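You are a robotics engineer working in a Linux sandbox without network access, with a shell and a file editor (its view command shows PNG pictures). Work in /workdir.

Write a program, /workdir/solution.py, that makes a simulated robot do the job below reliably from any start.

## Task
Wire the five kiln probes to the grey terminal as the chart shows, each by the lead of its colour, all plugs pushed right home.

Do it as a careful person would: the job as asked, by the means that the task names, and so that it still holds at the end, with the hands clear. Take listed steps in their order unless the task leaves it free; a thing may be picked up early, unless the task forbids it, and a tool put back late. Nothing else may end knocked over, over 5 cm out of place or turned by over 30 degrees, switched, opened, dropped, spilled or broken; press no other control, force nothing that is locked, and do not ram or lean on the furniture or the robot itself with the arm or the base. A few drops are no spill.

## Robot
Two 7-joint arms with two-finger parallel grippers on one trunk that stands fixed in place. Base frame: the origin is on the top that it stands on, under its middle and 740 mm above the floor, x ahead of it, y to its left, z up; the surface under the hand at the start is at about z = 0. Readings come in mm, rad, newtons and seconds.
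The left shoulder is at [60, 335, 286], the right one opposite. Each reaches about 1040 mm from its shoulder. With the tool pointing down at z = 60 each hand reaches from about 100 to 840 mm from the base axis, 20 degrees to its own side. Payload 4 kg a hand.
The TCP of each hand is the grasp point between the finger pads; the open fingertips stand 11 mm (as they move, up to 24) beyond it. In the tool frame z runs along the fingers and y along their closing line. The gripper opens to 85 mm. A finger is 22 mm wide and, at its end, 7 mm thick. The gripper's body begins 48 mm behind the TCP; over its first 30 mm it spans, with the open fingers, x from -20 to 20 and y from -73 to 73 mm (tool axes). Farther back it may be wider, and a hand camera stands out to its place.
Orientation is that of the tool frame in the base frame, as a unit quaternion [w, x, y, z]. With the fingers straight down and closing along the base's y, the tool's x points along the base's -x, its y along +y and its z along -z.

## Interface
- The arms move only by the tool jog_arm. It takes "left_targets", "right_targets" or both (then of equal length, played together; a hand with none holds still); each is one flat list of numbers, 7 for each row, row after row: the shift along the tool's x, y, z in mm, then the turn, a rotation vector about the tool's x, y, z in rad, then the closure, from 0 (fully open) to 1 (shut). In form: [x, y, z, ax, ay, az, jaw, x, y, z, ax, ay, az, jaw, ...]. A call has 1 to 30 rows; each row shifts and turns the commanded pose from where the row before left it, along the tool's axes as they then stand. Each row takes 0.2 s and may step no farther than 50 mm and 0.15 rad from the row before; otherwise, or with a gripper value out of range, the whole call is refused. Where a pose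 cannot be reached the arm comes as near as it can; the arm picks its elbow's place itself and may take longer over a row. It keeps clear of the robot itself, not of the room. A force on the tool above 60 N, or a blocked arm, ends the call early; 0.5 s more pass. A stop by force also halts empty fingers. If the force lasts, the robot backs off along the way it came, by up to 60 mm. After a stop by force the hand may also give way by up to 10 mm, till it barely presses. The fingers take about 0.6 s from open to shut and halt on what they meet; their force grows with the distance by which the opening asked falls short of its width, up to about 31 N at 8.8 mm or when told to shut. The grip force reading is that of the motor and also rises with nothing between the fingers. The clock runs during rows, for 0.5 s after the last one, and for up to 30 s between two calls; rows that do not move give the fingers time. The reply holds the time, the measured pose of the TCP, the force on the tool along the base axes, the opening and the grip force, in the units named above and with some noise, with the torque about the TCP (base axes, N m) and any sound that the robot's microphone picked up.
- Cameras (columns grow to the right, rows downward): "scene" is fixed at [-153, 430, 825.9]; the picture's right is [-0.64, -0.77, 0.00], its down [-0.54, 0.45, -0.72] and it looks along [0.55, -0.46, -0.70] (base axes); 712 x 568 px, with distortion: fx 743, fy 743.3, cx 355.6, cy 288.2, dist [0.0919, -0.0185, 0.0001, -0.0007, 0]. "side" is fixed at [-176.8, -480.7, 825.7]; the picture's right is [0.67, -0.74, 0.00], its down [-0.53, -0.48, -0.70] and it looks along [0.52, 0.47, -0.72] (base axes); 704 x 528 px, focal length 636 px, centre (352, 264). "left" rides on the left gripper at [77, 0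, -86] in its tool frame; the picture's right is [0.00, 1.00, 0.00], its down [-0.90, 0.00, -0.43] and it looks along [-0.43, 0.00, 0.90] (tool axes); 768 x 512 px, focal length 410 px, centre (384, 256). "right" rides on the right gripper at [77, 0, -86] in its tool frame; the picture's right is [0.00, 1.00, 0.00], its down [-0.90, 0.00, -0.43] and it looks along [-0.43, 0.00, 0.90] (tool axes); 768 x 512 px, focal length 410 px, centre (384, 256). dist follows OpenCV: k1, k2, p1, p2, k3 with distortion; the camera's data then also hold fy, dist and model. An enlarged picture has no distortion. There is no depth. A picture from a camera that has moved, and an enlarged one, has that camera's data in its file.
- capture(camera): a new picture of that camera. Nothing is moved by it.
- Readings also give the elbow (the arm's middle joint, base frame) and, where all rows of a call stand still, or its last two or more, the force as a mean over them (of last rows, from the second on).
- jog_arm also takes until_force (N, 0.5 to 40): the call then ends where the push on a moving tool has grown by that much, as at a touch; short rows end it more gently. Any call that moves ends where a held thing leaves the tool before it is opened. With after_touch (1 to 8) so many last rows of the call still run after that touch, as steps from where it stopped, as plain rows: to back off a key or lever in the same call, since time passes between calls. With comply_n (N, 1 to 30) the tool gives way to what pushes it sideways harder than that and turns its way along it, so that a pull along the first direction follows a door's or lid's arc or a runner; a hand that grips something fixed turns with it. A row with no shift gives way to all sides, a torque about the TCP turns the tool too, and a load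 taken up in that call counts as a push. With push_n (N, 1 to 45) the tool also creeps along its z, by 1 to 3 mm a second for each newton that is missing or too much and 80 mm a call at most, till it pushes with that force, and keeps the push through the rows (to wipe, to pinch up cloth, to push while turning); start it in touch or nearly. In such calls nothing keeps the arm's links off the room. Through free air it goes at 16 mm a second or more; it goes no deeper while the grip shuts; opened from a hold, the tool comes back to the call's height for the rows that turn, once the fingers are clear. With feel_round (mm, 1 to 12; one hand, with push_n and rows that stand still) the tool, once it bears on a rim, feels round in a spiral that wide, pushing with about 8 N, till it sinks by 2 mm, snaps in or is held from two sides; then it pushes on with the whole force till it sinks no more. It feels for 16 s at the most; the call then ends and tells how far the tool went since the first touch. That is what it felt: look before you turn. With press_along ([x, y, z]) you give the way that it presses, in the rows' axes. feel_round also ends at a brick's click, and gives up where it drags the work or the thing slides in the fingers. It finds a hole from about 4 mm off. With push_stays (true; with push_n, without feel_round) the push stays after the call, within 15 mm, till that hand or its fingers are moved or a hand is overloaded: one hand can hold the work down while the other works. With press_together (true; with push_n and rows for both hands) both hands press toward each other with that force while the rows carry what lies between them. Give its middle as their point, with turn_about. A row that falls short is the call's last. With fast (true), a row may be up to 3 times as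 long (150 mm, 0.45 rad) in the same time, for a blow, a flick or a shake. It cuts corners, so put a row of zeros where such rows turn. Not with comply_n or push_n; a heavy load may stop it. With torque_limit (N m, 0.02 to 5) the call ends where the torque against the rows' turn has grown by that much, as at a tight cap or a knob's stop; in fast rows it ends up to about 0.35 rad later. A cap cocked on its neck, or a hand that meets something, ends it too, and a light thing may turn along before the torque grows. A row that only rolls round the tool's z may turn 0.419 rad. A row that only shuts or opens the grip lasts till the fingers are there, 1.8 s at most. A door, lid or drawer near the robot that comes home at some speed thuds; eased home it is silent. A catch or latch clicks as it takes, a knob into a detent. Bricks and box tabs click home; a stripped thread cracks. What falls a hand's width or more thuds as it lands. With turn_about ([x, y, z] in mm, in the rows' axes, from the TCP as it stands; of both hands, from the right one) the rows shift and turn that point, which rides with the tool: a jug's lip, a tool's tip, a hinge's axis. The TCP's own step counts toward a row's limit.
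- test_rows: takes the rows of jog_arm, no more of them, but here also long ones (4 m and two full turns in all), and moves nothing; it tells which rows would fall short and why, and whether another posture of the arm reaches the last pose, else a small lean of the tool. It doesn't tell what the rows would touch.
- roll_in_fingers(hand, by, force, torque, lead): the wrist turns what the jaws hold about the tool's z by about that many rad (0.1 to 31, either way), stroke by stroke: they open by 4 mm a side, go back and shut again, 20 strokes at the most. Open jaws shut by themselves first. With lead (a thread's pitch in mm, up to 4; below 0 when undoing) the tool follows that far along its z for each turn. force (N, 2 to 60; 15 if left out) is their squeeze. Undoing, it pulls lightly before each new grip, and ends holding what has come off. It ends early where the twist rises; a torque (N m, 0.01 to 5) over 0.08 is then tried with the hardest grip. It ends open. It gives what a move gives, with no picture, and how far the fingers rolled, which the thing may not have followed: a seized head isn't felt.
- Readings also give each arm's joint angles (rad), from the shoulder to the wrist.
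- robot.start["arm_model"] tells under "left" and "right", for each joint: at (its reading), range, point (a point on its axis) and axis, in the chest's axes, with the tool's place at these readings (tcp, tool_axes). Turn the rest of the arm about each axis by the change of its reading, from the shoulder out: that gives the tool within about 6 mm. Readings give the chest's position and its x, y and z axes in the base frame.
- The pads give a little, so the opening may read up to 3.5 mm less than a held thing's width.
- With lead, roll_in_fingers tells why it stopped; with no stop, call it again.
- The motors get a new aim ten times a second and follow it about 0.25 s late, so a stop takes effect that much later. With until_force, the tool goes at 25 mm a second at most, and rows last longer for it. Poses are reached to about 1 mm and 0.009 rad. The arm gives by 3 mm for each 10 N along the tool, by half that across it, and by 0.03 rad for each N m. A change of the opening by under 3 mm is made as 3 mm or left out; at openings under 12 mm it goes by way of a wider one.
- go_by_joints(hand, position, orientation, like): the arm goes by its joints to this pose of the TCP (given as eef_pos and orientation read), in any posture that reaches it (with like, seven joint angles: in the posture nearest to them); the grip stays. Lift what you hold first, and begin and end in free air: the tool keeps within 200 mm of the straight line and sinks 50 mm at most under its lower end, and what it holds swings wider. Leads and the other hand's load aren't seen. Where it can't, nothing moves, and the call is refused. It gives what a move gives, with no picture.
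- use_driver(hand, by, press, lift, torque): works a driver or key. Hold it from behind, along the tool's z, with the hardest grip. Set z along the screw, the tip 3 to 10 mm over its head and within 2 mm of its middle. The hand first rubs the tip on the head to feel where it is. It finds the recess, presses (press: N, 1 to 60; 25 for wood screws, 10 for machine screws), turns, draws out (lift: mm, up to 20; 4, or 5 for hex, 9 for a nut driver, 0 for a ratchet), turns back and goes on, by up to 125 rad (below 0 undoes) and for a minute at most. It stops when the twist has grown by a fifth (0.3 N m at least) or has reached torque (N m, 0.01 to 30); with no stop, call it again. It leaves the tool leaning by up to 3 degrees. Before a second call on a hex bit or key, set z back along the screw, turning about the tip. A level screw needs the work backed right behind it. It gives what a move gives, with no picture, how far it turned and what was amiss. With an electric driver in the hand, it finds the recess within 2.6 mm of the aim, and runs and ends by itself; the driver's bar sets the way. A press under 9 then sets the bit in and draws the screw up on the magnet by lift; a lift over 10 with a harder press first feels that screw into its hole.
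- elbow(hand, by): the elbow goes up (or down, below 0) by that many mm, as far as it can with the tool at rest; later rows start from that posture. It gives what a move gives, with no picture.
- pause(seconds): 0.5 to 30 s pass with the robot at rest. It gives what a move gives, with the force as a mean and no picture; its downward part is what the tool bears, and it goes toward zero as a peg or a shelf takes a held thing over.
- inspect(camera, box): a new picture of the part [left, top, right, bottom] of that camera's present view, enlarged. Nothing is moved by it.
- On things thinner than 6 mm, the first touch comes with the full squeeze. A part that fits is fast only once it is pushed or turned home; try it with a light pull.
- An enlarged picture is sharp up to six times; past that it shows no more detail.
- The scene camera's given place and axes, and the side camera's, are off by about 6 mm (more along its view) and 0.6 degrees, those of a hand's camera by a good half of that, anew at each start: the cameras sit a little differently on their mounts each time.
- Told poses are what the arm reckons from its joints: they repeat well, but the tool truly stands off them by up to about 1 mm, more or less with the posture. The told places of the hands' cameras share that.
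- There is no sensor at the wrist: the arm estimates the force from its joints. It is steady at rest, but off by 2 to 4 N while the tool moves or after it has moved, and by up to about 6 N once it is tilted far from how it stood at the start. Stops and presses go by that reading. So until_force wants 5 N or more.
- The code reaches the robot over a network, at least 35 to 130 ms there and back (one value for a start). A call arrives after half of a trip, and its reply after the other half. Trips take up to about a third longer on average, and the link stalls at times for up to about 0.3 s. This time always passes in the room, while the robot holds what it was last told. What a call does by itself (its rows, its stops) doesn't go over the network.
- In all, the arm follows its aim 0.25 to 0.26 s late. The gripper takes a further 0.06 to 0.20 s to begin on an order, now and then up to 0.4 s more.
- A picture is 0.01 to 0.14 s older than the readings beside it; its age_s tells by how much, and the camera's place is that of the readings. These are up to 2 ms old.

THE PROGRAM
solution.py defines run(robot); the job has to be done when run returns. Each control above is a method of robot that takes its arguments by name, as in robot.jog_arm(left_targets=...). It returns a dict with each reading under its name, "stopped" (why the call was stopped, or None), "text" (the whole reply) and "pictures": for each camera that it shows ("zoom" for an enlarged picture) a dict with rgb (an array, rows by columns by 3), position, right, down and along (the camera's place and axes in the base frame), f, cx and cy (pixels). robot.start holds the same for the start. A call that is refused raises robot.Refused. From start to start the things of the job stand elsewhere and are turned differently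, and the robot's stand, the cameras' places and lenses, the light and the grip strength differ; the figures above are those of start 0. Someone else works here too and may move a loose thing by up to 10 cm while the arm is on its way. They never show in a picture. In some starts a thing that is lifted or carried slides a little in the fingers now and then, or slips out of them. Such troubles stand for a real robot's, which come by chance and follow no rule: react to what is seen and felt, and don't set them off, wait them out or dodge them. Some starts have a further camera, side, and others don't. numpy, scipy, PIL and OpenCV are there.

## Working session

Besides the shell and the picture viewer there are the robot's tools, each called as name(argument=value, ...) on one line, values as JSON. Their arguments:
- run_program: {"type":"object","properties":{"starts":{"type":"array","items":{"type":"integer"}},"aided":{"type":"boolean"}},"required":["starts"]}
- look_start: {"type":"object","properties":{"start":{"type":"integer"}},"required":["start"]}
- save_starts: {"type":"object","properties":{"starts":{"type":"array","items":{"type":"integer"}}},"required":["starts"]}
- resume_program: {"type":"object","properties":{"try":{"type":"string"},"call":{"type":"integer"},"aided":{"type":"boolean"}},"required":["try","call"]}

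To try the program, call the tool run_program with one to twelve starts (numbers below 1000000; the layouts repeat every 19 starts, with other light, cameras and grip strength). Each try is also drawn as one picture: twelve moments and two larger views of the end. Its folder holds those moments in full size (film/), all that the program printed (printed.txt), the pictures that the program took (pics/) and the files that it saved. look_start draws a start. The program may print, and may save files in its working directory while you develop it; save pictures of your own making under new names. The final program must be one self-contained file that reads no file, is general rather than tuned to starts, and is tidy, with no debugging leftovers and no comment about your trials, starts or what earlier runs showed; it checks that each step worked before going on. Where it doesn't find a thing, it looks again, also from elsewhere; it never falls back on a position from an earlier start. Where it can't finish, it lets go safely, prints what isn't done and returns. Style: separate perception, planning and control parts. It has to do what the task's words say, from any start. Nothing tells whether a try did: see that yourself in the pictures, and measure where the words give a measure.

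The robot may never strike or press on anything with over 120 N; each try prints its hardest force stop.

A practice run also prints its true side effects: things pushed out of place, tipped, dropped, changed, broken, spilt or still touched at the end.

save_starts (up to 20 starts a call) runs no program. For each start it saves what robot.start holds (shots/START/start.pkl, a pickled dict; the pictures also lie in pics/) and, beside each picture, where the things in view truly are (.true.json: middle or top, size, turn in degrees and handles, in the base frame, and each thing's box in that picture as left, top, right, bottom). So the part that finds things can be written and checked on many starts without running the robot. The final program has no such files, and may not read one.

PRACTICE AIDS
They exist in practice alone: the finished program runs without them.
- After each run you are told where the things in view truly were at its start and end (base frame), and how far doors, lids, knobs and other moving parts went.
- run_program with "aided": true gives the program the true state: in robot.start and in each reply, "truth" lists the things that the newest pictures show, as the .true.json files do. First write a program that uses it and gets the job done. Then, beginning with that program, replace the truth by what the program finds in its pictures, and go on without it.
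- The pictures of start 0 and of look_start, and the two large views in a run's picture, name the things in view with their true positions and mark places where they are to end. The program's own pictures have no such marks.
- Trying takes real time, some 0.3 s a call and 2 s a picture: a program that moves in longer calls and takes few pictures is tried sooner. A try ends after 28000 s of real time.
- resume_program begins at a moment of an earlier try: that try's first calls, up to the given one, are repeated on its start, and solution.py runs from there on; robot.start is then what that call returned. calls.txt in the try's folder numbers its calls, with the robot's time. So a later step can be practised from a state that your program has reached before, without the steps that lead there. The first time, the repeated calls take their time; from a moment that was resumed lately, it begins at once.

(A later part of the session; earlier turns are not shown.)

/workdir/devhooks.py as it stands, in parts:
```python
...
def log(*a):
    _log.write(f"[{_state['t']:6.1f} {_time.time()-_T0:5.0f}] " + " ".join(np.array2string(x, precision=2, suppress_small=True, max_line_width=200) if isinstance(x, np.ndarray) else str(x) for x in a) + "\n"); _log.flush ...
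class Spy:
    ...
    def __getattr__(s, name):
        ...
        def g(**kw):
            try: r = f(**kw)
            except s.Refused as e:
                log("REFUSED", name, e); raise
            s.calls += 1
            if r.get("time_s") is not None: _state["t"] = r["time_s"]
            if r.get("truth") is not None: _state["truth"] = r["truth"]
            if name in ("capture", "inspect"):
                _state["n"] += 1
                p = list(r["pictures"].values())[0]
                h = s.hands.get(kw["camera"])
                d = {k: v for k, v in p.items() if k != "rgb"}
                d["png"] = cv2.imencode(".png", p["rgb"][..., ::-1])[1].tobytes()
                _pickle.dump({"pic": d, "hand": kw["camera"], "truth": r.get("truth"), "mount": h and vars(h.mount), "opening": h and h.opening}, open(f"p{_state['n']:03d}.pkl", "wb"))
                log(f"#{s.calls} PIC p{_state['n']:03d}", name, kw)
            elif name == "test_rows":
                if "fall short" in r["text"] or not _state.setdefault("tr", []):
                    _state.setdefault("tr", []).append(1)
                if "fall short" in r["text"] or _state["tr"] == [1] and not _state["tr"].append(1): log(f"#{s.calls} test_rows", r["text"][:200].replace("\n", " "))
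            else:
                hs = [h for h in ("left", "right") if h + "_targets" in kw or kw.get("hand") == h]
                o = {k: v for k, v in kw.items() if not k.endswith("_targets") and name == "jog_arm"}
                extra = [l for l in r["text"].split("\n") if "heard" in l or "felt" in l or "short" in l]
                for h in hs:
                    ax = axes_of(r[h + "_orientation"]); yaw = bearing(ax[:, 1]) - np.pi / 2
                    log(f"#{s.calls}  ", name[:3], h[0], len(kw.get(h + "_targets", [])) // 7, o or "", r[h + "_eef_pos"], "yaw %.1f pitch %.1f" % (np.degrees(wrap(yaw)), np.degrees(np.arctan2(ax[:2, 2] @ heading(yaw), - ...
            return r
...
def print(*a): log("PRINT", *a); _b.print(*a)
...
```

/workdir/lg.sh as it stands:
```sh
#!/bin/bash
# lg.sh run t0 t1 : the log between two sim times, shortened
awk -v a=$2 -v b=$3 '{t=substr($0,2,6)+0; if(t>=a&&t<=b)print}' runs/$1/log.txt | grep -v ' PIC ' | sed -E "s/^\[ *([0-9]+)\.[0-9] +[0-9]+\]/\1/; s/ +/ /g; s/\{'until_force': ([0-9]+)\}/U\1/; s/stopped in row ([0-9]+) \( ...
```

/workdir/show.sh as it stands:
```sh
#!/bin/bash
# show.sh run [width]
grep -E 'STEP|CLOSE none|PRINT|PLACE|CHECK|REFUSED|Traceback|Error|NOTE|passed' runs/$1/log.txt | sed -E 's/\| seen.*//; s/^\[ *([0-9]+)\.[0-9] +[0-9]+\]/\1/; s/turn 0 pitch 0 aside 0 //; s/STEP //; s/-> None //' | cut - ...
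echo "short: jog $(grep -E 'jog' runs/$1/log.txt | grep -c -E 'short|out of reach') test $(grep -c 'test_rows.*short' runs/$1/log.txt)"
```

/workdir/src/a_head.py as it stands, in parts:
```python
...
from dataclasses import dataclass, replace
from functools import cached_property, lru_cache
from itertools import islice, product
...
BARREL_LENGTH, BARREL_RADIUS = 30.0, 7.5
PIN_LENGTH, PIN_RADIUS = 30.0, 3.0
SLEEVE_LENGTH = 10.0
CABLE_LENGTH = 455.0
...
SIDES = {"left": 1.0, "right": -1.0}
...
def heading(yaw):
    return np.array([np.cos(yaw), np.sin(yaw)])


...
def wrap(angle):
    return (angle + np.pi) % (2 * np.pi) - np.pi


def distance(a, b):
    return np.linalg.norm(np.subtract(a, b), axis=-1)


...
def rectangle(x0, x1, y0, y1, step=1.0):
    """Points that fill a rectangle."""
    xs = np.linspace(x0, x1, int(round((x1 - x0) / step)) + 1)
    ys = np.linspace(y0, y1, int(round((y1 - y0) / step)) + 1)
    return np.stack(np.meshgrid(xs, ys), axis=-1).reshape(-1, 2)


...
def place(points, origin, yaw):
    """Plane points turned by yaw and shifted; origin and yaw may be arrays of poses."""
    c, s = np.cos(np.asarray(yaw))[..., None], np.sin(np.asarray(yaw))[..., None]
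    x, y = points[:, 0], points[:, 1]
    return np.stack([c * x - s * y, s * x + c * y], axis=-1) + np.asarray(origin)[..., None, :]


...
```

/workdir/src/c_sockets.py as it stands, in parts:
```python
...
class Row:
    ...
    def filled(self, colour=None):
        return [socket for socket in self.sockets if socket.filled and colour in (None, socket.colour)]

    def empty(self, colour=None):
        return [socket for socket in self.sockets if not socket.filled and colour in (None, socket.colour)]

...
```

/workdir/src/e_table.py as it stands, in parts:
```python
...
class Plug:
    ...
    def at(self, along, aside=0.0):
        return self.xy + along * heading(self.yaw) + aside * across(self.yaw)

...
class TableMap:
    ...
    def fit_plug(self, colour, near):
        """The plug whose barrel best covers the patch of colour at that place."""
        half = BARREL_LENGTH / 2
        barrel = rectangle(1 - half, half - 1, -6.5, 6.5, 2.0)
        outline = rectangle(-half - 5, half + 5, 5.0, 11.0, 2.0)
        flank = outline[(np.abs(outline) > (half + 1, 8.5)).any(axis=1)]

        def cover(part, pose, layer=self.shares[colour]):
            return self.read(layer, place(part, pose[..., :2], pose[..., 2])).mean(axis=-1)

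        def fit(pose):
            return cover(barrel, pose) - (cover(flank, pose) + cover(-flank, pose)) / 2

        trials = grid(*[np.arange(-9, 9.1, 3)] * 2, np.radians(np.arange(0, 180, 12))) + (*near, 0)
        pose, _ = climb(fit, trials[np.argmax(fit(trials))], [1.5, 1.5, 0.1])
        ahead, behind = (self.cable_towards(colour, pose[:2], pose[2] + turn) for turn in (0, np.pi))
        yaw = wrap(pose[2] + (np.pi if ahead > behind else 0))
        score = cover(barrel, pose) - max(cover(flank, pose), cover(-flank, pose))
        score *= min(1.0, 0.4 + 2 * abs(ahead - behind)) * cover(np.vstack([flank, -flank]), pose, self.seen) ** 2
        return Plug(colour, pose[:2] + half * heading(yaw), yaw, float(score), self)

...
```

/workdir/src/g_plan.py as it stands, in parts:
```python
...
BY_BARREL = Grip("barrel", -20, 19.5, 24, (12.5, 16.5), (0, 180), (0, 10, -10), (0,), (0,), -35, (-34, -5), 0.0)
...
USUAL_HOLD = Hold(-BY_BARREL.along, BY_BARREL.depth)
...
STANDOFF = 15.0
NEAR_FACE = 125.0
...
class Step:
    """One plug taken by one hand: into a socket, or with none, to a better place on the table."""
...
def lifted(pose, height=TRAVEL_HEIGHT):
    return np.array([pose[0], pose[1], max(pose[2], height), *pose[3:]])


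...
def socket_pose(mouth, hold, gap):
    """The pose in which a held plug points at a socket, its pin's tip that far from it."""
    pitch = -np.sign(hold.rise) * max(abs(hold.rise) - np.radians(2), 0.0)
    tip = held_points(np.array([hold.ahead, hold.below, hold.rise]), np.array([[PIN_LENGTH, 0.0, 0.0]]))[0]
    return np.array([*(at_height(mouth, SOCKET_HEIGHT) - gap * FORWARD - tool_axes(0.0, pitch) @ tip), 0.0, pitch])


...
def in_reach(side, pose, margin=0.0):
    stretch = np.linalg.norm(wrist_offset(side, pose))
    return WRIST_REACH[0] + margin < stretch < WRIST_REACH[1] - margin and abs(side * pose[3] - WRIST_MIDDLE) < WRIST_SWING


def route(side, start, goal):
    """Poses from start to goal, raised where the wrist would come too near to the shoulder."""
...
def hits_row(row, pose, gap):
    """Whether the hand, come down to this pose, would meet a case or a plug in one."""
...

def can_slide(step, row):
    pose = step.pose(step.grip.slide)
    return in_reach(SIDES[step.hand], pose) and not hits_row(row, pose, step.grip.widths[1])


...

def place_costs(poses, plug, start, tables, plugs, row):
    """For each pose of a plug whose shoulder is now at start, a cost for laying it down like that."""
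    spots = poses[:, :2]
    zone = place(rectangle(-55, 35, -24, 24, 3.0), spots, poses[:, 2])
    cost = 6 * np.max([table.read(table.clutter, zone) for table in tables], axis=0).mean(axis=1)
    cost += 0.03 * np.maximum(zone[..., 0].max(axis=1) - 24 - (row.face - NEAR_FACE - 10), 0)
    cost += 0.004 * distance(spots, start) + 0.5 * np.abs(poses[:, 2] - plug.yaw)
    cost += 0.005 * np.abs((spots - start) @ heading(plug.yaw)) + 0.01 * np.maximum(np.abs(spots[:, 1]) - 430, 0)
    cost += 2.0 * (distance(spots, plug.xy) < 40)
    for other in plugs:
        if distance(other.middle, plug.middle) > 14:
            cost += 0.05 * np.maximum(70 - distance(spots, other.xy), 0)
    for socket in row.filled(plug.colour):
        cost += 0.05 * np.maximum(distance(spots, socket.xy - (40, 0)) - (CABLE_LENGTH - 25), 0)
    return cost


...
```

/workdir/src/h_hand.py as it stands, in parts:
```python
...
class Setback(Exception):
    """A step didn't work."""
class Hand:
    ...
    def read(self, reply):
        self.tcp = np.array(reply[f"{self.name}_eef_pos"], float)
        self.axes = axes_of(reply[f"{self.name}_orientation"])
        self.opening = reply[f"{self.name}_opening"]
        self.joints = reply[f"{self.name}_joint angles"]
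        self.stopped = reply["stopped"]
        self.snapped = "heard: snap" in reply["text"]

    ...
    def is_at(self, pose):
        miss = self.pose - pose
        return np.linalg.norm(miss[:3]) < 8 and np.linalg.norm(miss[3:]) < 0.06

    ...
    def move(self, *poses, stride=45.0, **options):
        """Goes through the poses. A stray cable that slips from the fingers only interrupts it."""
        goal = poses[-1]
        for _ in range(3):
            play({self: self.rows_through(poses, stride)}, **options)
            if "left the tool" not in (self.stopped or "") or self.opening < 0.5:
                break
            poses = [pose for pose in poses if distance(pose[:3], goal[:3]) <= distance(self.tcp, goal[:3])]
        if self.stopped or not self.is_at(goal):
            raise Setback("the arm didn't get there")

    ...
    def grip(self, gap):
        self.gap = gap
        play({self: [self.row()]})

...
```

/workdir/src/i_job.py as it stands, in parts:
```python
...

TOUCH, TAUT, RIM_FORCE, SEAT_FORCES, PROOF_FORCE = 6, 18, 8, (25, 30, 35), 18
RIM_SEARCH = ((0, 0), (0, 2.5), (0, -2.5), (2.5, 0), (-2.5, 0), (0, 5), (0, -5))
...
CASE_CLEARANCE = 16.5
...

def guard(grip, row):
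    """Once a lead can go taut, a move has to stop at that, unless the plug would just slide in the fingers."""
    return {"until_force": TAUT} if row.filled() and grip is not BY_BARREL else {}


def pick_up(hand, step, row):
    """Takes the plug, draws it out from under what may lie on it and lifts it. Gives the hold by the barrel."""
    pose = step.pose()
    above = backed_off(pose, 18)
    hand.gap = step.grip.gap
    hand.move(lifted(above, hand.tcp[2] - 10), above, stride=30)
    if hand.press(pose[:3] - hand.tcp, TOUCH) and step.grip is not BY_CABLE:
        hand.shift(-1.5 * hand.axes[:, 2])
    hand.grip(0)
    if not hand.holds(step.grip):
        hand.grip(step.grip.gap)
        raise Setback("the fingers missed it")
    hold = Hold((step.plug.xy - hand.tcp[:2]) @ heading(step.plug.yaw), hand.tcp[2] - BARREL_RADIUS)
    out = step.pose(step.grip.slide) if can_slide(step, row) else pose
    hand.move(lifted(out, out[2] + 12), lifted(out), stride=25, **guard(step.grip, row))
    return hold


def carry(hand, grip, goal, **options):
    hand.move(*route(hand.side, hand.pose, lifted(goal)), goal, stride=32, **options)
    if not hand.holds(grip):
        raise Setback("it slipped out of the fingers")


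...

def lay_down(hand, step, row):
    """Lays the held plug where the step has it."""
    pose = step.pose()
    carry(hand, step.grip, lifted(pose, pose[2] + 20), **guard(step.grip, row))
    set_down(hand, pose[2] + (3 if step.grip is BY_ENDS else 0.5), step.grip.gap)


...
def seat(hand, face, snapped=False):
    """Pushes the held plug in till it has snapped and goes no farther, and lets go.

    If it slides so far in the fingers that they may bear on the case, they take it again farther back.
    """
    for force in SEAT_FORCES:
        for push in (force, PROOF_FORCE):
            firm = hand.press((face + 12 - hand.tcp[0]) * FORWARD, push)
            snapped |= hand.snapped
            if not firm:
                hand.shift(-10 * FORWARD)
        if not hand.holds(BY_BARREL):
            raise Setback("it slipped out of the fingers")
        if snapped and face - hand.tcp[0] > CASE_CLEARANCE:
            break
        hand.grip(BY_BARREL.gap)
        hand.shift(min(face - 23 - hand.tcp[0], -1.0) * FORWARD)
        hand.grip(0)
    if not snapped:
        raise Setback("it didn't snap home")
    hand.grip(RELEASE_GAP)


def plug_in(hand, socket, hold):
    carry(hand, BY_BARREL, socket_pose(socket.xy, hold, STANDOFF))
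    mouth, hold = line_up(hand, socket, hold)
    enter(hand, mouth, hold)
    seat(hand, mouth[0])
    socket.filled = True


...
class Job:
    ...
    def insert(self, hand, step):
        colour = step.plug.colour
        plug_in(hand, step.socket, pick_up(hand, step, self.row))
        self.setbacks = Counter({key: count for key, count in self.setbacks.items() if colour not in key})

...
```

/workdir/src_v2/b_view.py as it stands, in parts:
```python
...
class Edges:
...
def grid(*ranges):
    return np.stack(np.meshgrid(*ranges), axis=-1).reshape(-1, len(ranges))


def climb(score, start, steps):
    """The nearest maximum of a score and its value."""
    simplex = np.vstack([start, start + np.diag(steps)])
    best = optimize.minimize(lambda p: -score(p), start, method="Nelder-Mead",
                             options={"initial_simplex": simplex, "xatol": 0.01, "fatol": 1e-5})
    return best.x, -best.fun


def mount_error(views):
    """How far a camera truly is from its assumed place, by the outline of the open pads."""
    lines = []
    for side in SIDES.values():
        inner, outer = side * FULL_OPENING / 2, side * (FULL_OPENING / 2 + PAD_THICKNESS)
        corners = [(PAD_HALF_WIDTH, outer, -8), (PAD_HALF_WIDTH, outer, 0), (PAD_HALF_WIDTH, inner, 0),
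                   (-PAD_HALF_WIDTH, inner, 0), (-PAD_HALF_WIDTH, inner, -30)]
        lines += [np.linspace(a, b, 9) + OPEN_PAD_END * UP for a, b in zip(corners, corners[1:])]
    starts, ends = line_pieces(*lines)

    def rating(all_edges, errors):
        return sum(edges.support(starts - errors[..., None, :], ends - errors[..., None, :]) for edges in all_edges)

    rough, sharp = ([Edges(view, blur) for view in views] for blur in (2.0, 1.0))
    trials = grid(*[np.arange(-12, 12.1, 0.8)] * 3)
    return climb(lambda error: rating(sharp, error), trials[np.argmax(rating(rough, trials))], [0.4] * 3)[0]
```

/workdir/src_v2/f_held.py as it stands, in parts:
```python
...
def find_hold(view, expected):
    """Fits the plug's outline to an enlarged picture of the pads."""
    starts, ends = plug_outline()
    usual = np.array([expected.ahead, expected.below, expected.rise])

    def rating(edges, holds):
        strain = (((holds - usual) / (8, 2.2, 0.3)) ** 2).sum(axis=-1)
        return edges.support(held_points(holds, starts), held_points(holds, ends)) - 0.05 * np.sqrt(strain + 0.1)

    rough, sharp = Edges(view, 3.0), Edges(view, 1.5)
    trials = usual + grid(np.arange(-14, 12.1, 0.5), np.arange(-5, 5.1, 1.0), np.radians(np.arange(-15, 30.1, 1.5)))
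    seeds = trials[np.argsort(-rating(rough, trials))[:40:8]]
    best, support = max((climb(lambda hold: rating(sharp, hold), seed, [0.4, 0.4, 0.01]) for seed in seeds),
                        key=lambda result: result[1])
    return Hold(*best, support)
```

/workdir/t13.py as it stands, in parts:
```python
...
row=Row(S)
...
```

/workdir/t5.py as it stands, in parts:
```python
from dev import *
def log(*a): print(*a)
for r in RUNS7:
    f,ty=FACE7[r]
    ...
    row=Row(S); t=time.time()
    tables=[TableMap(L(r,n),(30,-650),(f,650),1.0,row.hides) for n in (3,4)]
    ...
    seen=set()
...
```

View /workdir/view/a.png

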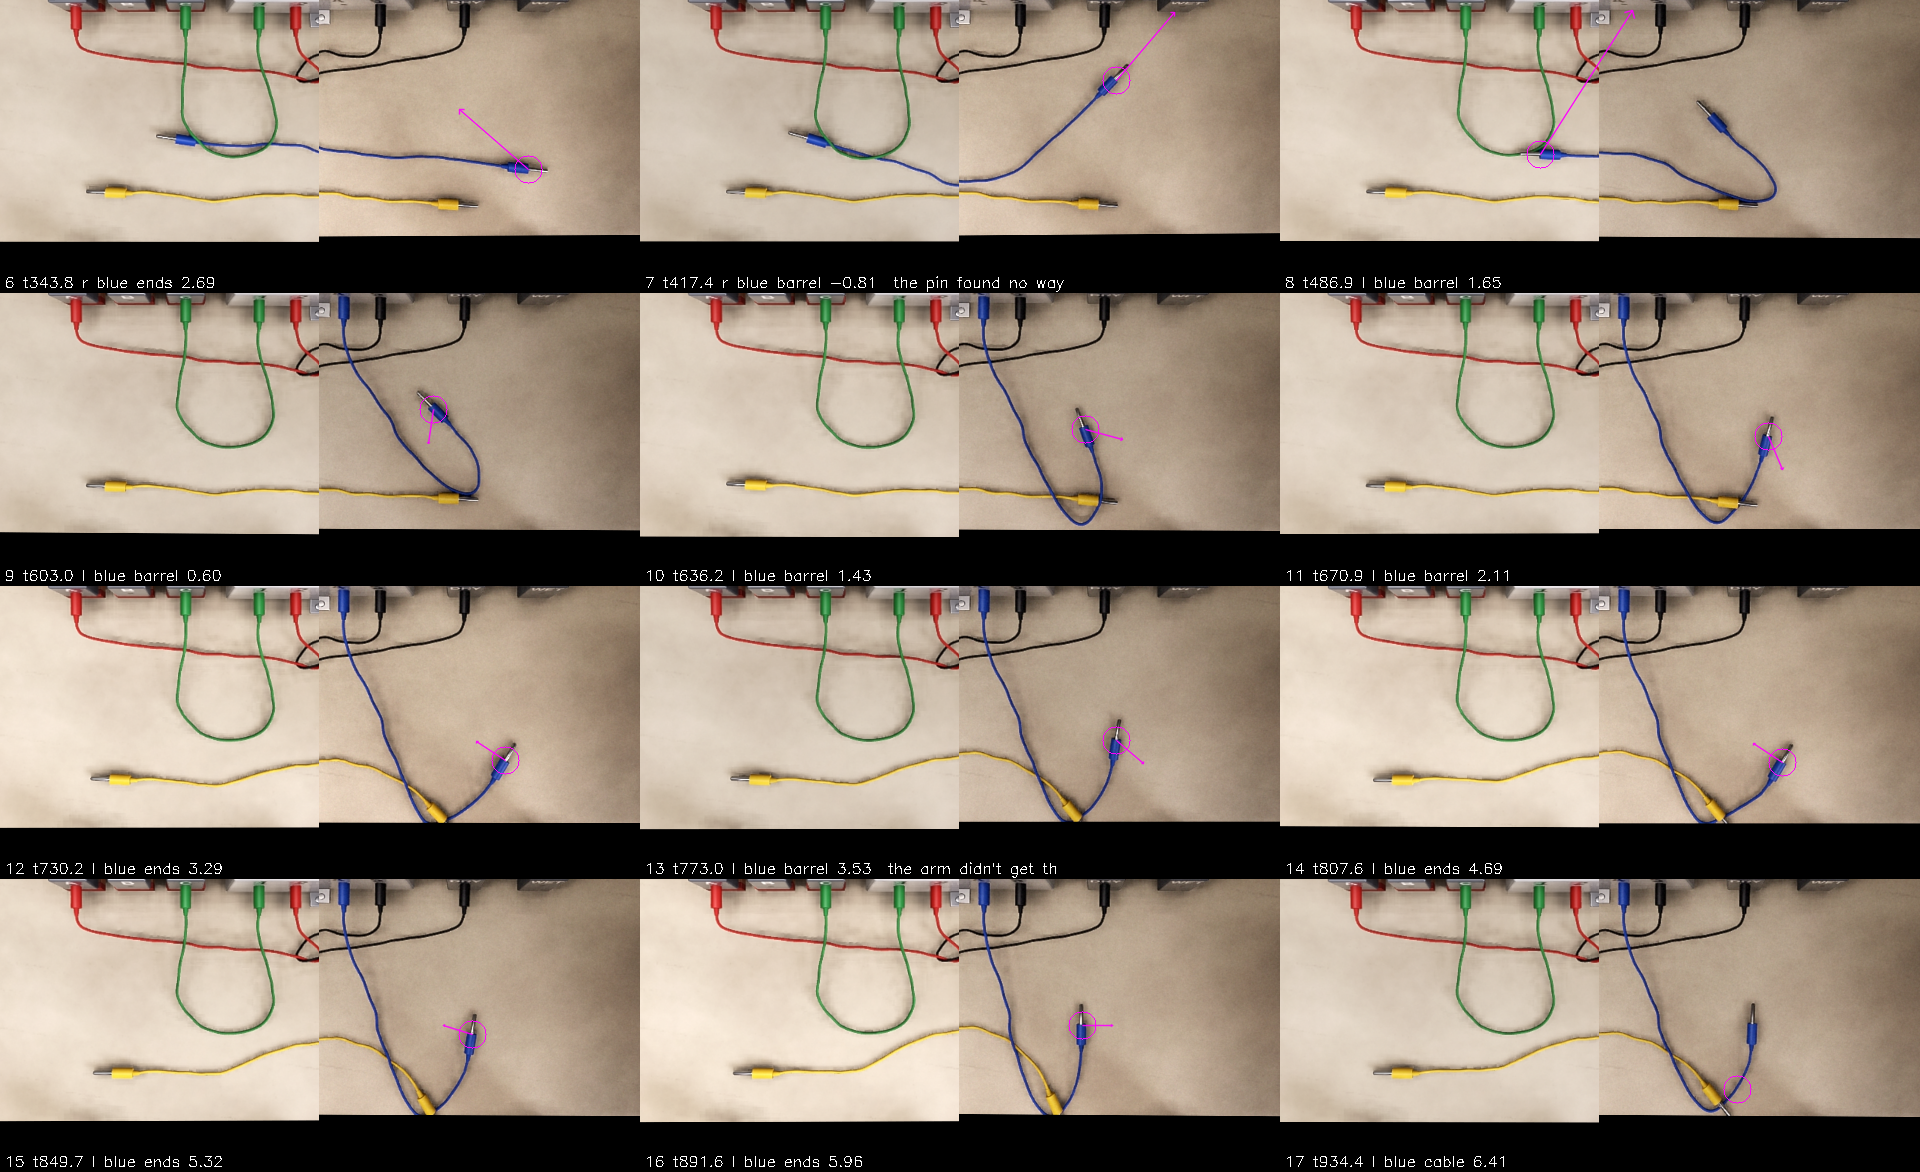

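```bash
cd /workdir && cat > t14.py <<'EOF'
import re,glob,numpy as np
rows=[]
for f in sorted(glob.glob('runs/01[02]_*/log.txt'))+sorted(glob.glob('runs/01[3-9]_*/log.txt')):
    L=open(f).read().split('\n')
    for i,l in enumerate(L):
        if ' MOUTH ' in l:
            P=lambda s:np.array(re.search(r'\[([-\d.]+), ([-\d.]+), ([-\d.]+)\] yaw',s).groups(),float)
            a,b=P(L[i+1]),P(L[i+2]); st='stopped' in L[i+2]
            F=re.search(r'F \[([^\]]*)\]',L[i+2])[1]
            h=np.array(re.search(r'HOLD (\S+) (\S+) (\S+)',L[i-1]).groups(),float)
            m=re.search(r'TRUE \w+ plug \[([^\]]*)\] rel \[([^\]]*)\] tilt (\d+)',l)
            rel=np.array(m[2].split(),float) if m else np.zeros(3)
            ys=round(b[1]/5)*5
            rows.append((f[5:16],st,b[0]-a[0],a[1]+rel[1]-round((a[1]+rel[1])/5)*5,a[2]-rel[2]-50,h[1]-rel[2],h[2],F))
print(len(rows),'stopped',sum(r[1] for r in rows))
for r in rows:
    if r[1] and r[2]<13: print(r[0],'adv %.1f dy %.1f dz %.1f holderr %.1f rise %.1f'%r[2:7],r[7])
A=np.array([r[2:7] for r in rows]); print(A.mean(0).round(2),A.std(0).round(2))
print(np.histogram([r[2] for r in rows if r[1]],bins=np.arange(5,18))[0])
EOF
python3 t14.py; python3 steps.py 012_start55 2 10
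```

```text
156 stopped 10
010_start21 adv 7.9 dy -0.6 dz -1.9 holderr -0.1 rise 1.6 -0.1, -0.6, -1.0
010_start22 adv 8.2 dy 0.1 dz 0.9 holderr 0.6 rise -5.5 -1.1, 2.0, -1.7
010_start31 adv 8.1 dy 0.2 dz -1.4 holderr -0.2 rise 0.6 -0.3, 0.7, -0.3
012_start48 adv 8.3 dy 0.8 dz -0.7 holderr 0.0 rise 0.9 0.7, 0.0, -0.1
012_start48 adv 8.2 dy 1.1 dz -1.7 holderr -0.6 rise 1.3 0.4, -0.8, 0.5
012_start49 adv 7.9 dy 0.5 dz -1.2 holderr -0.5 rise 0.2 1.2, -1.0, 0.4
012_start53 adv 11.9 dy 1.8 dz -1.1 holderr 0.0 rise 2.2 0.2, -2.4, -1.8
[15.44  0.06  0.46  0.72  0.27] [1.6  0.83 0.95 0.61 1.59]
[0 0 2 4 0 0 1 0 1 1 1 0]
17 steps
```

View /workdir/view/a.png

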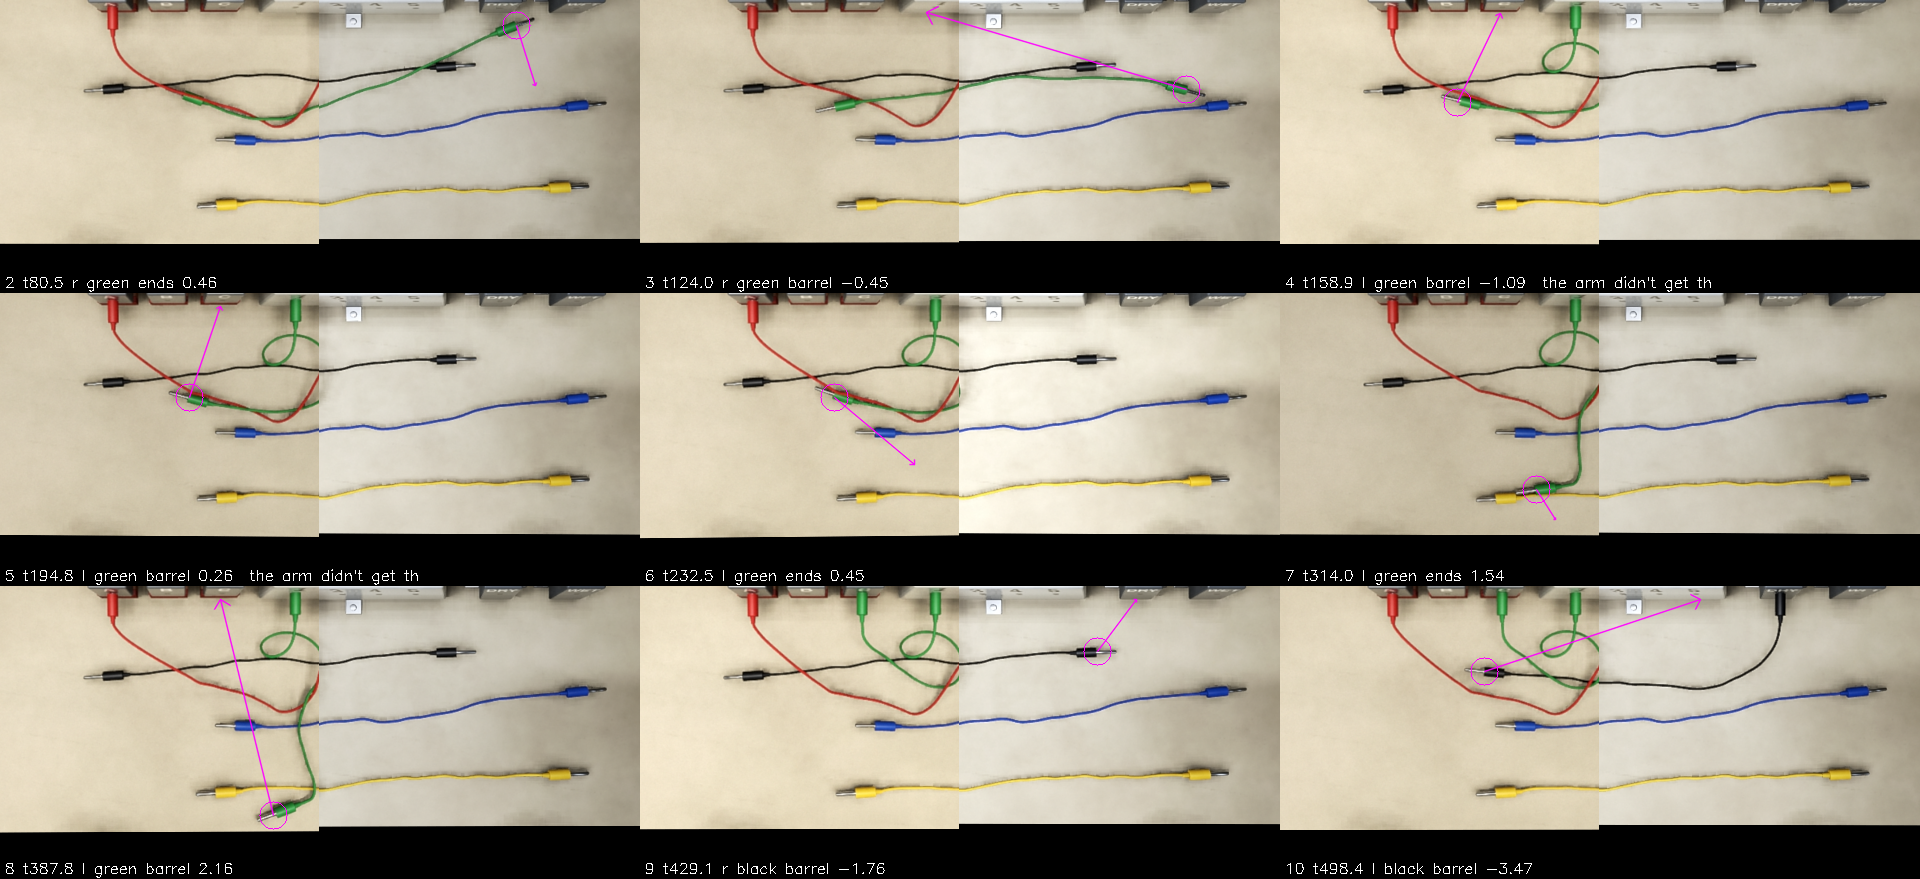

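```bash
cd /workdir && W=120 ./lg.sh 012_start48 520 603 q | cut -c1-170 | sed -E 's/F \[[^]]*\] op [0-9.]+ [0-9.]+//' ; echo; W=200 ./lg.sh 012_start55 236 284 | cut -c1-120; echo; for s in 43 45 52 53 54; do echo "== $s rests $(grep -c 'go_' runs/012_start$s/log.txt)"; done; ./show.sh 012_start53 100 | grep -B2 -A3 needs
```

```text
564 #249 jog l 1 [403.4, -50.3, 69.9] yaw -0.3 pitch 0.0  q [ 0.61 0.78 -0.38 1.58 0.36 0.
566 #250 jog l 5 U8 [418.7, -49.8, 69.5] yaw -0.2 pitch -0.1  q [ 0.59 0.8 -0.38 1.54 0.
569 #251 jog l 14 U25 [444.9, -50.2, 68.1] yaw -0.5 pitch -1.8  q [ 0.55 0.86 -0.4 1.42 0
571 #252 jog l 7 U18 [445.2, -50.3, 68.5] yaw -0.5 pitch -2.5  q [ 0.55 0.87 -0.4 1.4 0.
572 #253 jog l 1 [445.1, -50.3, 68.6] yaw -0.5 pitch -1.8  q [ 0.55 0.86 -0.4 1.42 0.35 0.
573 #254 jog l 1 [437.8, -50.3, 68.0] yaw -0.4 pitch -1.8  q [ 0.56 0.85 -0.4 1.44 0.35 0.
575 #255 jog l 1 [437.6, -50.3, 68.1] yaw -0.4 pitch -2.0  q [ 0.56 0.85 -0.4 1.44 0.35 0
577 #256 jog l 9 U30 [444.6, -50.3, 66.6] yaw -0.5 pitch -3.7  q [ 0.55 0.89 -0.41 1.38 0.
579 #257 jog l 8 U18 [444.6, -50.2, 66.6] yaw -0.5 pitch -3.8  q [ 0.54 0.89 -0.42 1.38 0
580 #258 jog l 1 [444.6, -50.3, 66.7] yaw -0.5 pitch -3.8  q [ 0.54 0.89 -0.42 1.38 0.35 1
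581 #259 jog l 1 [437.3, -50.6, 66.2] yaw -0.5 pitch -3.7  q [ 0.55 0.88 -0.42 1.4 0.35 1.0
582 #260 jog l 1 [437.3, -50.4, 66.3] yaw -0.4 pitch -3.8  q [ 0.55 0.88 -0.42 1.4 0.35 1.
584 #261 jog l 9 U35 [443.2, -50.4, 65.2] yaw -0.7 pitch -5.8  q [ 0.54 0.91 -0.43 1.33 0
586 #262 jog l 8 U18 [443.1, -50.4, 65.2] yaw -0.6 pitch -5.9  q [ 0.54 0.92 -0.43 1.33 0
587 #263 jog l 1 [443.2, -50.4, 65.3] yaw -0.6 pitch -5.9  q [ 0.54 0.92 -0.43 1.33 0.34 1.
597 #264 jog l 30 U18 [441.5, -48.4, 289.2] yaw -0.7 pitch -5.8  q [ 0.54 0.71 -0.5 0.97 
601 #265 jog l 8 [420.5, 200.9, 377.6] yaw -0.2 pitch -21.9  q [-0.03 0.49 -0.54 1.13 0.07 
601 #265 jog r 8 [419.2, -200.1, 379.8] yaw -0.1 pitch -22.0  q [-0.15 0.55 -0.81 1.11 0.1
603 #266 jog l 1 [419.3, 200.4, 378.6] yaw -0.2 pitch -21.9  q [-0.03 0.49 -0.54 1.13 0.07
603 #266 jog r 1 [419.2, -200.0, 379.8] yaw -0.1 pitch -22.0  q [-0.15 0.55 -0.81 1.11 0.1
603 STEP left blue barrel at [ 305. -170.] yaw 46 turn 0 pitch 0 aside 0 -> None cost 0.60 risk 0.00 p046 

237 #125 jog l 8 [318.0, 174.5, 130.5] yaw -12.5 pitch 0.0 F [-2.3, 0.6, 0.1] op 85.3 0.1 
237 #125 jog r 8 [500.2, -458.9, 379.8] yaw -57.1 pitch 0.2 F [0.7, 0.1, 0.4] op 85.3 0.0 
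237 CLOSE [326.44 188.73] yaw 71 score 0.99 TRUE green plug [325.0, 184.0, 7.0] rel [ -4.7 11. 123.5] tilt 90
272 #128 jog l 4 [322.2, 175.0, 47.9] yaw -18.5 pitch -0.1 F [-2.2, 1.2, 0.5] op 41.6 0.0 
275 #129 jog l 5 U6 [321.7, 175.3, 32.6] yaw -18.5 pitch 0.0 F [-2.3, 1.0, 1.2] op 41.6 0.4 STOP5 force 
276 #130 jog l 1 [320.9, 174.5, 33.8] yaw -18.5 pitch 0.0 F [-1.1, 1.7, 0.4] op 41.6 0.0 
278 #131 jog l 1 [321.1, 174.5, 34.5] yaw -18.5 pitch 0.1 F [-0.8, 1.4, 2.4] op 30.0 25.8 
283 #132 jog l 5 U18 [322.1, 173.9, 130.2] yaw -18.9 pitch -0.4 F [-2.3, 2.3, -1.9] op 30.0 25.6 
283 PLACE [221.44 68.73] yaw 71

== 43 rests 4
== 45 rests 4
== 52 rests 4
== 53 rests 4
== 54 rests 4
234 left green barrel at [338. 251.] yaw 90 -> [460. 199.] cost -1.55 risk 0.00 p033 
324 left green pin at [ 291. -238.] yaw -91 turn 180 pitch 0 aside 0 cost 1.49 risk 0.00 p037 
342 PRINT The green plug needs another try: the arm didn't get there.
356 right green ends at [ 288. -262.] yaw -110 turn 90 pitch -20 aside 0 cost 1.43 risk 0.00 p040 
374 PLACE [ 288.07 -171.8 ] yaw -109
432 right green barrel at [ 309. -181.] yaw -74 -> [460.  98.] cost -1.33 risk 0.00 p043 
```

```bash
cd /workdir && W=220 ./lg.sh 012_start48 490 588 | grep -E 'HOLD|MOUTH|U25|U30|U35|U18|CLOSE' | sed -E 's/the force on the tool change/force/' | cut -c1-170; grep -E '#24[5-9] ' runs/012_start48/log.txt | cut -c1-60; echo; W=200 ./lg.sh 012_start53 328 343 | cut -c1-170; cat > t15.py <<'EOF'
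import re,glob,numpy as np,collections
C=collections.Counter()
for f in sorted(glob.glob('runs/01[02-9]_*/log.txt')):
    t=open(f).read()
    for seg in t.split(' MOUTH ')[1:]:
        seg=seg.split(' STEP ')[0]
        n=len(re.findall(r"until_force': (25|30|35)",seg))
        k=[re.search(r"until_force': (\d+)",l) for l in seg.split('\n') if 'snap' in l]
        C[n,tuple(x[1] if x else '-' for x in k)]+=1
print(C)
EOF
python3 t15.py
```

```text
492 CLOSE [247.99 90.42] yaw 88 score 1.00 TRUE blue plug [248.0, 85.0, 8.0] rel [-16.6 -2. 122.8] tilt 90
503 HOLD 22.4 20.5 1.6 sup 0.60 prior 21.2 19.9 p044
503 MOUTH [460.6 -49.76] was [464.18 -49.47] TRUE blue plug [414.0, -50.0, 50.0] rel [-16.6 -0.6 20.1] tilt 91
569 #251 jog l 14 U25 [444.9, -50.2, 68.1] yaw -0.5 pitch -1.8 F [2.8, 2.7, -2.1] op 14.8 31.3 STOP12 force ['heard: snap']
571 #252 jog l 7 U18 [445.2, -50.3, 68.5] yaw -0.5 pitch -2.5 F [-0.1, 1.6, -0.1] op 14.8 30.8 STOP5 force 
577 #256 jog l 9 U30 [444.6, -50.3, 66.6] yaw -0.5 pitch -3.7 F [0.2, 0.4, 0.8] op 14.8 31.2 STOP8 force 
579 #257 jog l 8 U18 [444.6, -50.2, 66.6] yaw -0.5 pitch -3.8 F [-0.2, 0.9, 0.2] op 14.8 30.6 STOP5 force 
584 #261 jog l 9 U35 [443.2, -50.4, 65.2] yaw -0.7 pitch -5.8 F [-1.2, 0.6, 1.9] op 14.8 30.8 STOP9 force 
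586 #262 jog l 8 U18 [443.1, -50.4, 65.2] yaw -0.6 pitch -5.9 F [-0.3, 0.0, 1.0] op 14.8 30.4 STOP4 force 
[ 497.8  1378] #245   jog l 1  [247.5, 69.2, 27.4] yaw 87.7 
[ 499.8  1383] #246   jog l 6  [245.3, 36.1, 130.0] yaw 88.4
[ 503.3  1424] #247   jog l 14  [397.4, -49.4, 70.1] yaw 0.2
[ 503.3  1548] #248 PIC p044 inspect {'camera': 'left', 'box
[ 564.1  1812] #249   jog l 1  [403.4, -50.3, 69.9] yaw -0.3

330 #163 jog l 12 [289.4, -253.5, 128.8] yaw 89.4 pitch 0.2 F [1.0, 2.9, -0.8] op 84.8 0.0 
330 #163 jog r 12 [500.4, -459.8, 381.7] yaw -57.0 pitch 0.2 F [1.4, -0.8, -0.1] op 84.8 0.0 
330 CLOSE [ 290.69 -238.53] yaw -92 score 0.72 TRUE green plug [291.0, -233.0, 8.0] rel [-20. -1.9 120.9] tilt 90
332 #166 jog l 4 [291.0, -254.2, 46.0] yaw 88.1 pitch 0.0 F [0.8, 1.4, -0.1] op 18.4 0.1 
334 #167 jog l 5 U6 [290.0, -254.5, 26.9] yaw 88.1 pitch 0.0 F [1.4, 1.3, 0.3] op 18.4 0.1 
335 #168 jog l 1 [289.9, -254.4, 26.5] yaw 88.1 pitch -0.1 F [1.1, 1.0, 0.6] op 6.4 26.6 
342 #169 jog l 7 U18 [287.7, -324.3, 116.7] yaw 88.1 pitch -0.0 F [2.2, 1.1, -1.3] op 0.0 21.5 STOP7 the held thing left the tool; 
342 PRINT The green plug needs another try: the arm didn't get there.
Counter({(1, ('25',)): 109, (3, ('25',)): 33, (2, ('25',)): 10, (2, ('30',)): 1, (3, ('35',)): 1, (0, ()): 1, (3, ('30',)): 1})
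```

```bash
cd /workdir && cat > t16.py <<'EOF'
import re,glob,sys,collections
C=collections.Counter()
for f in sorted(sum((glob.glob(f'runs/{p}_*/log.txt') for p in sys.argv[1:]),[])):
    t=open(f).read()
    for seg in t.split(' STEP ')[1:]:
        w=seg.split(); kind=w[2]+('' if '-> None' in seg.split('\n')[0] else '>socket')
        out='none' if 'CLOSE none' in seg else (re.search(r'another try: (.*)',seg) or [0,'ok'])[1]
        C[kind,out]+=1
for k,v in sorted(C.items()): print(k,v)
EOF
python3 t16.py 008 009 010 012; python3 steps.py 012_start53 8 10
```

```text
('barrel', 'ok') 22
('barrel', "the arm didn't get there.") 2
('barrel>socket', 'it sits badly in the fingers.') 2
('barrel>socket', 'none') 4
('barrel>socket', 'ok') 198
('barrel>socket', "the arm didn't get there.") 2
('barrel>socket', 'the pin found no way in.') 1
('cable', 'none') 7
('cable', 'ok') 18
('cable', "the arm didn't get there.") 1
('cable', 'the fingers missed it.') 5
('ends', 'none') 8
('ends', 'ok') 109
('ends', "the arm didn't get there.") 6
('ends', 'the fingers missed it.') 1
('neck', 'none') 1
('neck', 'ok') 6
('pin', 'none') 3
('pin', 'ok') 6
('pin', "the arm didn't get there.") 2
17 steps
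```

View /workdir/view/a.png

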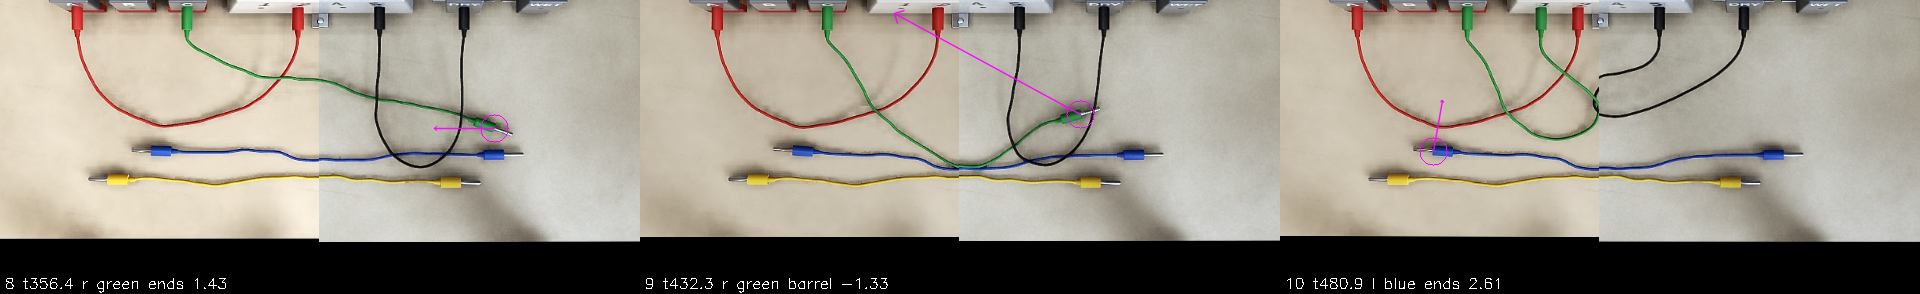

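```bash
cd /workdir && python3 - <<'EOF'
def sub(f, a, b, n=1):
    s=open(f).read(); assert s.count(a)==n, (f, a, s.count(a)); open(f,'w').write(s.replace(a,b))
f='src/b_view.py'
sub(f,'''def climb(score''','''def ranked(score, trials):
    """The trials, the best first. They are rated a batch at a time, which spares memory."""
    batches = np.array_split(trials, len(trials) // 500 + 1)
    return trials[np.argsort(-np.concatenate([score(batch) for batch in batches]))]


def climb(score''')
sub(f,"    return climb(lambda error: rating(sharp, error), trials[np.argmax(rating(rough, trials))], [0.4] * 3)[0]",
      "    return climb(partial(rating, sharp), ranked(partial(rating, rough), trials)[0], [0.4] * 3)[0]")
sub('src/a_head.py',"import cached_property, lru_cache","import cached_property, lru_cache, partial")
f='src/f_held.py'
sub(f,"seeds = trials[np.argsort(-rating(rough, trials))[:40:8]]","seeds = ranked(partial(rating, rough), trials)[:40:8]")
sub(f,'''    best, support = max((climb(lambda hold: rating(sharp, hold), seed, [0.4, 0.4, 0.01]) for seed in seeds),
                        key=lambda result: result[1])''','''    best, support = max((climb(partial(rating, sharp), seed, [0.4, 0.4, 0.01]) for seed in seeds),
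                        key=lambda result: result[1])''')
sub('src/e_table.py',"climb(fit, trials[np.argmax(fit(trials))], [1.5, 1.5, 0.1])","climb(fit, ranked(fit, trials)[0], [1.5, 1.5, 0.1])")

f='src/g_plan.py'
sub(f,'''def can_slide(step, row):
    pose = step.pose(step.grip.slide)
    return in_reach(SIDES[step.hand], pose) and not hits_row(row, pose, step.grip.widths[1])
''','''def slack(colour, spots, row):
    """How much cable a lead has to spare if its loose plug lies at these spots."""
    spans = [distance(spots, socket.xy - (BARREL_LENGTH + SLEEVE_LENGTH, 0)) for socket in row.filled(colour)]
    return CABLE_LENGTH - sum(spans)


def can_slide(step, row):
    pose, plug = step.pose(step.grip.slide), step.plug
    return (in_reach(SIDES[step.hand], pose) and not hits_row(row, pose, step.grip.widths[1])
            and (step.grip.slide <= 0 or slack(plug.colour, plug.at(step.grip.slide), row) > 0))
''')
s=open(f).read()
a=s.index("def place_costs(")
s=s[:a]+'''def own_socket(plug, others, row):
    """The socket that a plug is best taken to: of two, the one on its side of the lead's other plug."""
    sockets = sorted(row.empty(plug.colour), key=lambda socket: socket.xy[1])
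    middle = np.mean([thing.xy[1] for thing in [other for other in others if other.colour == plug.colour] or sockets])
    return sockets[-1] if plug.xy[1] > middle else sockets[0]


def place_merit(plug, start, tables, others, row, poses):
    """How well each pose suits for laying down a plug whose shoulder is now at start."""
    spots = poses[:, :2]
    zone = place(rectangle(-55, 35, -24, 24, 3.0), spots, poses[:, 2])
    cost = 6 * np.max([table.read(table.clutter, zone) for table in tables], axis=0).mean(axis=1)
    cost += 0.03 * np.maximum(zone[..., 0].max(axis=1) - 24 - (row.face - NEAR_FACE - 10), 0)
    cost += 0.004 * distance(spots, start) + 0.5 * np.abs(poses[:, 2] - plug.yaw)
    cost += 0.005 * np.abs((spots - start) @ heading(plug.yaw)) + 0.01 * np.maximum(np.abs(spots[:, 1]) - 430, 0)
    cost += 2.0 * (distance(spots, plug.xy) < 40) + 0.05 * np.maximum(25 - slack(plug.colour, spots, row), 0)
    for other in others:
        cost += 0.05 * np.maximum(70 - distance(spots, other.xy), 0)
    return -cost


def easily_taken(plug, hand):
    pose = Step(hand, plug, BY_BARREL, 0.0, 0.0, 0.0).pose()
    return SIDES[hand] * wrap(plug.yaw) > -0.1 and in_reach(SIDES[hand], pose, margin=35)


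def free_places(step, tables, plugs, row):
    """Ways to lay the step's plug down for a hand that reaches its socket, the best first and no two alike."""
    plug = step.plug
    others = [other for other in plugs if other.colour != plug.colour or distance(other.middle, plug.middle) > 30]
    home = socket_pose(own_socket(plug, others, row).xy, USUAL_HOLD, -PIN_LENGTH)
    takers = [hand for hand, side in SIDES.items() if in_reach(side, home, margin=15)]
    start = plug.at(step.grip.slide * can_slide(step, row))
    poses = grid(*[np.arange(-225, 226, 15.0)] * 2, np.radians(np.arange(-100, 101, 25))) + (*start, plug.yaw)
    poses = poses[(np.abs(poses[:, 1] - np.mean(row.ends)) < 520) & (poses[:, 0] > 130) & (poses[:, 0] < row.face - 80)]
    offered = []
    for pose in ranked(partial(place_merit, plug, start, tables, others, row), poses):
        if any(distance(pose[:2], other[:2]) < 50 and abs(pose[2] - other[2]) < 0.5 for other in offered):
            continue
        put = replace(step, plug=replace(plug, xy=pose[:2], yaw=pose[2]), pitch=0.0)
        if (any(easily_taken(put.plug, hand) for hand in takers) and in_reach(SIDES[step.hand], put.pose(), margin=5)
                and abs(put.pose()[3] - step.pose()[3]) < np.pi):
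            offered.append(pose)
            yield put


'''
open(f,'w').write(s)

f='src/i_job.py'
sub(f,"TOUCH, TAUT, RIM_FORCE, SEAT_FORCES, PROOF_FORCE = 6, 18, 8, (25, 30, 35), 18","TOUCH, TAUT, RIM_FORCE, SEAT_FORCES, PROOF_FORCE = 6, 20, 15, (25, 30, 35), 18")
sub(f,'''def guard(grip, row):
    """Once a lead can go taut, a move has to stop at that, unless the plug would just slide in the fingers."""
    return {"until_force": TAUT} if row.filled() and grip is not BY_BARREL else {}
''','''def guard(row):
    """Once a lead is plugged in it can go taut, and a move has to stop at that."""
    return {"until_force": TAUT} if row.filled() else {}
''')
sub(f,"stride=25, **guard(step.grip, row))","stride=25, **guard(row))")
sub(f,'''def carry(hand, grip, goal, **options):
    hand.move(*route(hand.side, hand.pose, lifted(goal)), goal, stride=32, **options)
''','''def carry(hand, grip, goal, row):
    hand.move(*route(hand.side, hand.pose, lifted(goal)), goal, stride=32, **guard(row))
''')
sub(f,"lifted(pose, pose[2] + 20), **guard(step.grip, row))","lifted(pose, pose[2] + 20), row)")
sub(f,'''def plug_in(hand, socket, hold):
    carry(hand, BY_BARREL, socket_pose(socket.xy, hold, STANDOFF))''','''def plug_in(hand, socket, hold, row):
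    carry(hand, BY_BARREL, socket_pose(socket.xy, hold, STANDOFF), row)''')
sub(f,"plug_in(hand, step.socket, pick_up(hand, step, self.row))","plug_in(hand, step.socket, pick_up(hand, step, self.row), self.row)")
sub(f,'''    for force in SEAT_FORCES:
        for push in''','''    for force in SEAT_FORCES:
        latched = snapped
        for push in''')
sub(f,"        if snapped and face - hand.tcp[0] > CASE_CLEARANCE:","        if latched or snapped and face - hand.tcp[0] > CASE_CLEARANCE:")
sub(f,'''        if self.stopped''' if False else '''def lay_down(hand, step, row):''','''def lay_down(hand, step, row):''')
f='src/h_hand.py'
sub(f,'''        if self.stopped or not self.is_at(goal):
            raise Setback("the arm didn't get there")''','''        if self.stopped:
            raise Setback("it slipped out of the fingers" if "left the tool" in self.stopped else "the hand was held back")
        if not self.is_at(goal):
            raise Setback("the arm didn't get there")''')
EOF
python3 t13.py; python3 t5.py 2>&1 | cut -c1-170 | grep -v '^007'
```

```text
base rss 95
mount          peak     60 MB kept     0 MB  0.87s rss 107 max 157
terminal       peak     52 MB kept     8 MB  0.23s rss 108 max 158
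sockets        peak     11 MB kept     0 MB  0.04s rss 117 max 158
bars           peak     49 MB kept     0 MB  0.11s rss 119 max 166
chart          peak     55 MB kept     0 MB  0.13s rss 126 max 172
map            peak    123 MB kept    34 MB  0.68s rss 180 max 244
plugs          peak      6 MB kept     0 MB  1.31s rss 180 max 244
steps          peak      0 MB kept     0 MB  0.38s rss 180 max 244
cable          peak      3 MB kept     0 MB  2.05s rss 181 max 244
places         peak     14 MB kept     0 MB  0.07s rss 181 max 244
hold           peak     35 MB kept     0 MB  0.57s rss 189 max 244
     1 right red ends [ 421. -280.] [90.  0.] 0 None -0.07 (array([ 346., -280.]), -88)
     1 right black barrel [ 326. -144.] [0. 0.] 0 [ 410. -167.] -1.5 
     1 left black ends [410. 232.] [-90.   0.] 0 None -0.04 (array([275., 157.]), 87)
     1 left red ends [418. 285.] [-90.   0.] 0 None -0.03 (array([283., 150.]), 77)
     1 right blue ends [ 408. -148.] [90.  0.] 0 None -0.02 (array([ 318., -163.]), -85)
     1 right black barrel [ 392. -383.] [0. 0.] 0 [ 460. -317.] -1.79 
     1 left black ends [304. 362.] [-90. -20.] 0 None 0.14 (array([259., 137.]), 91)
     1 left black barrel [327. 253.] [0. 0.] 0 [ 410. -150.] -0.54 
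     1 right red barrel [ 394. -341.] [0. 0.] 0 [460. 100.] -0.31 
     1 right black barrel [ 383. -308.] [0. 0.] 0 [ 460. -317.] -1.4 
```

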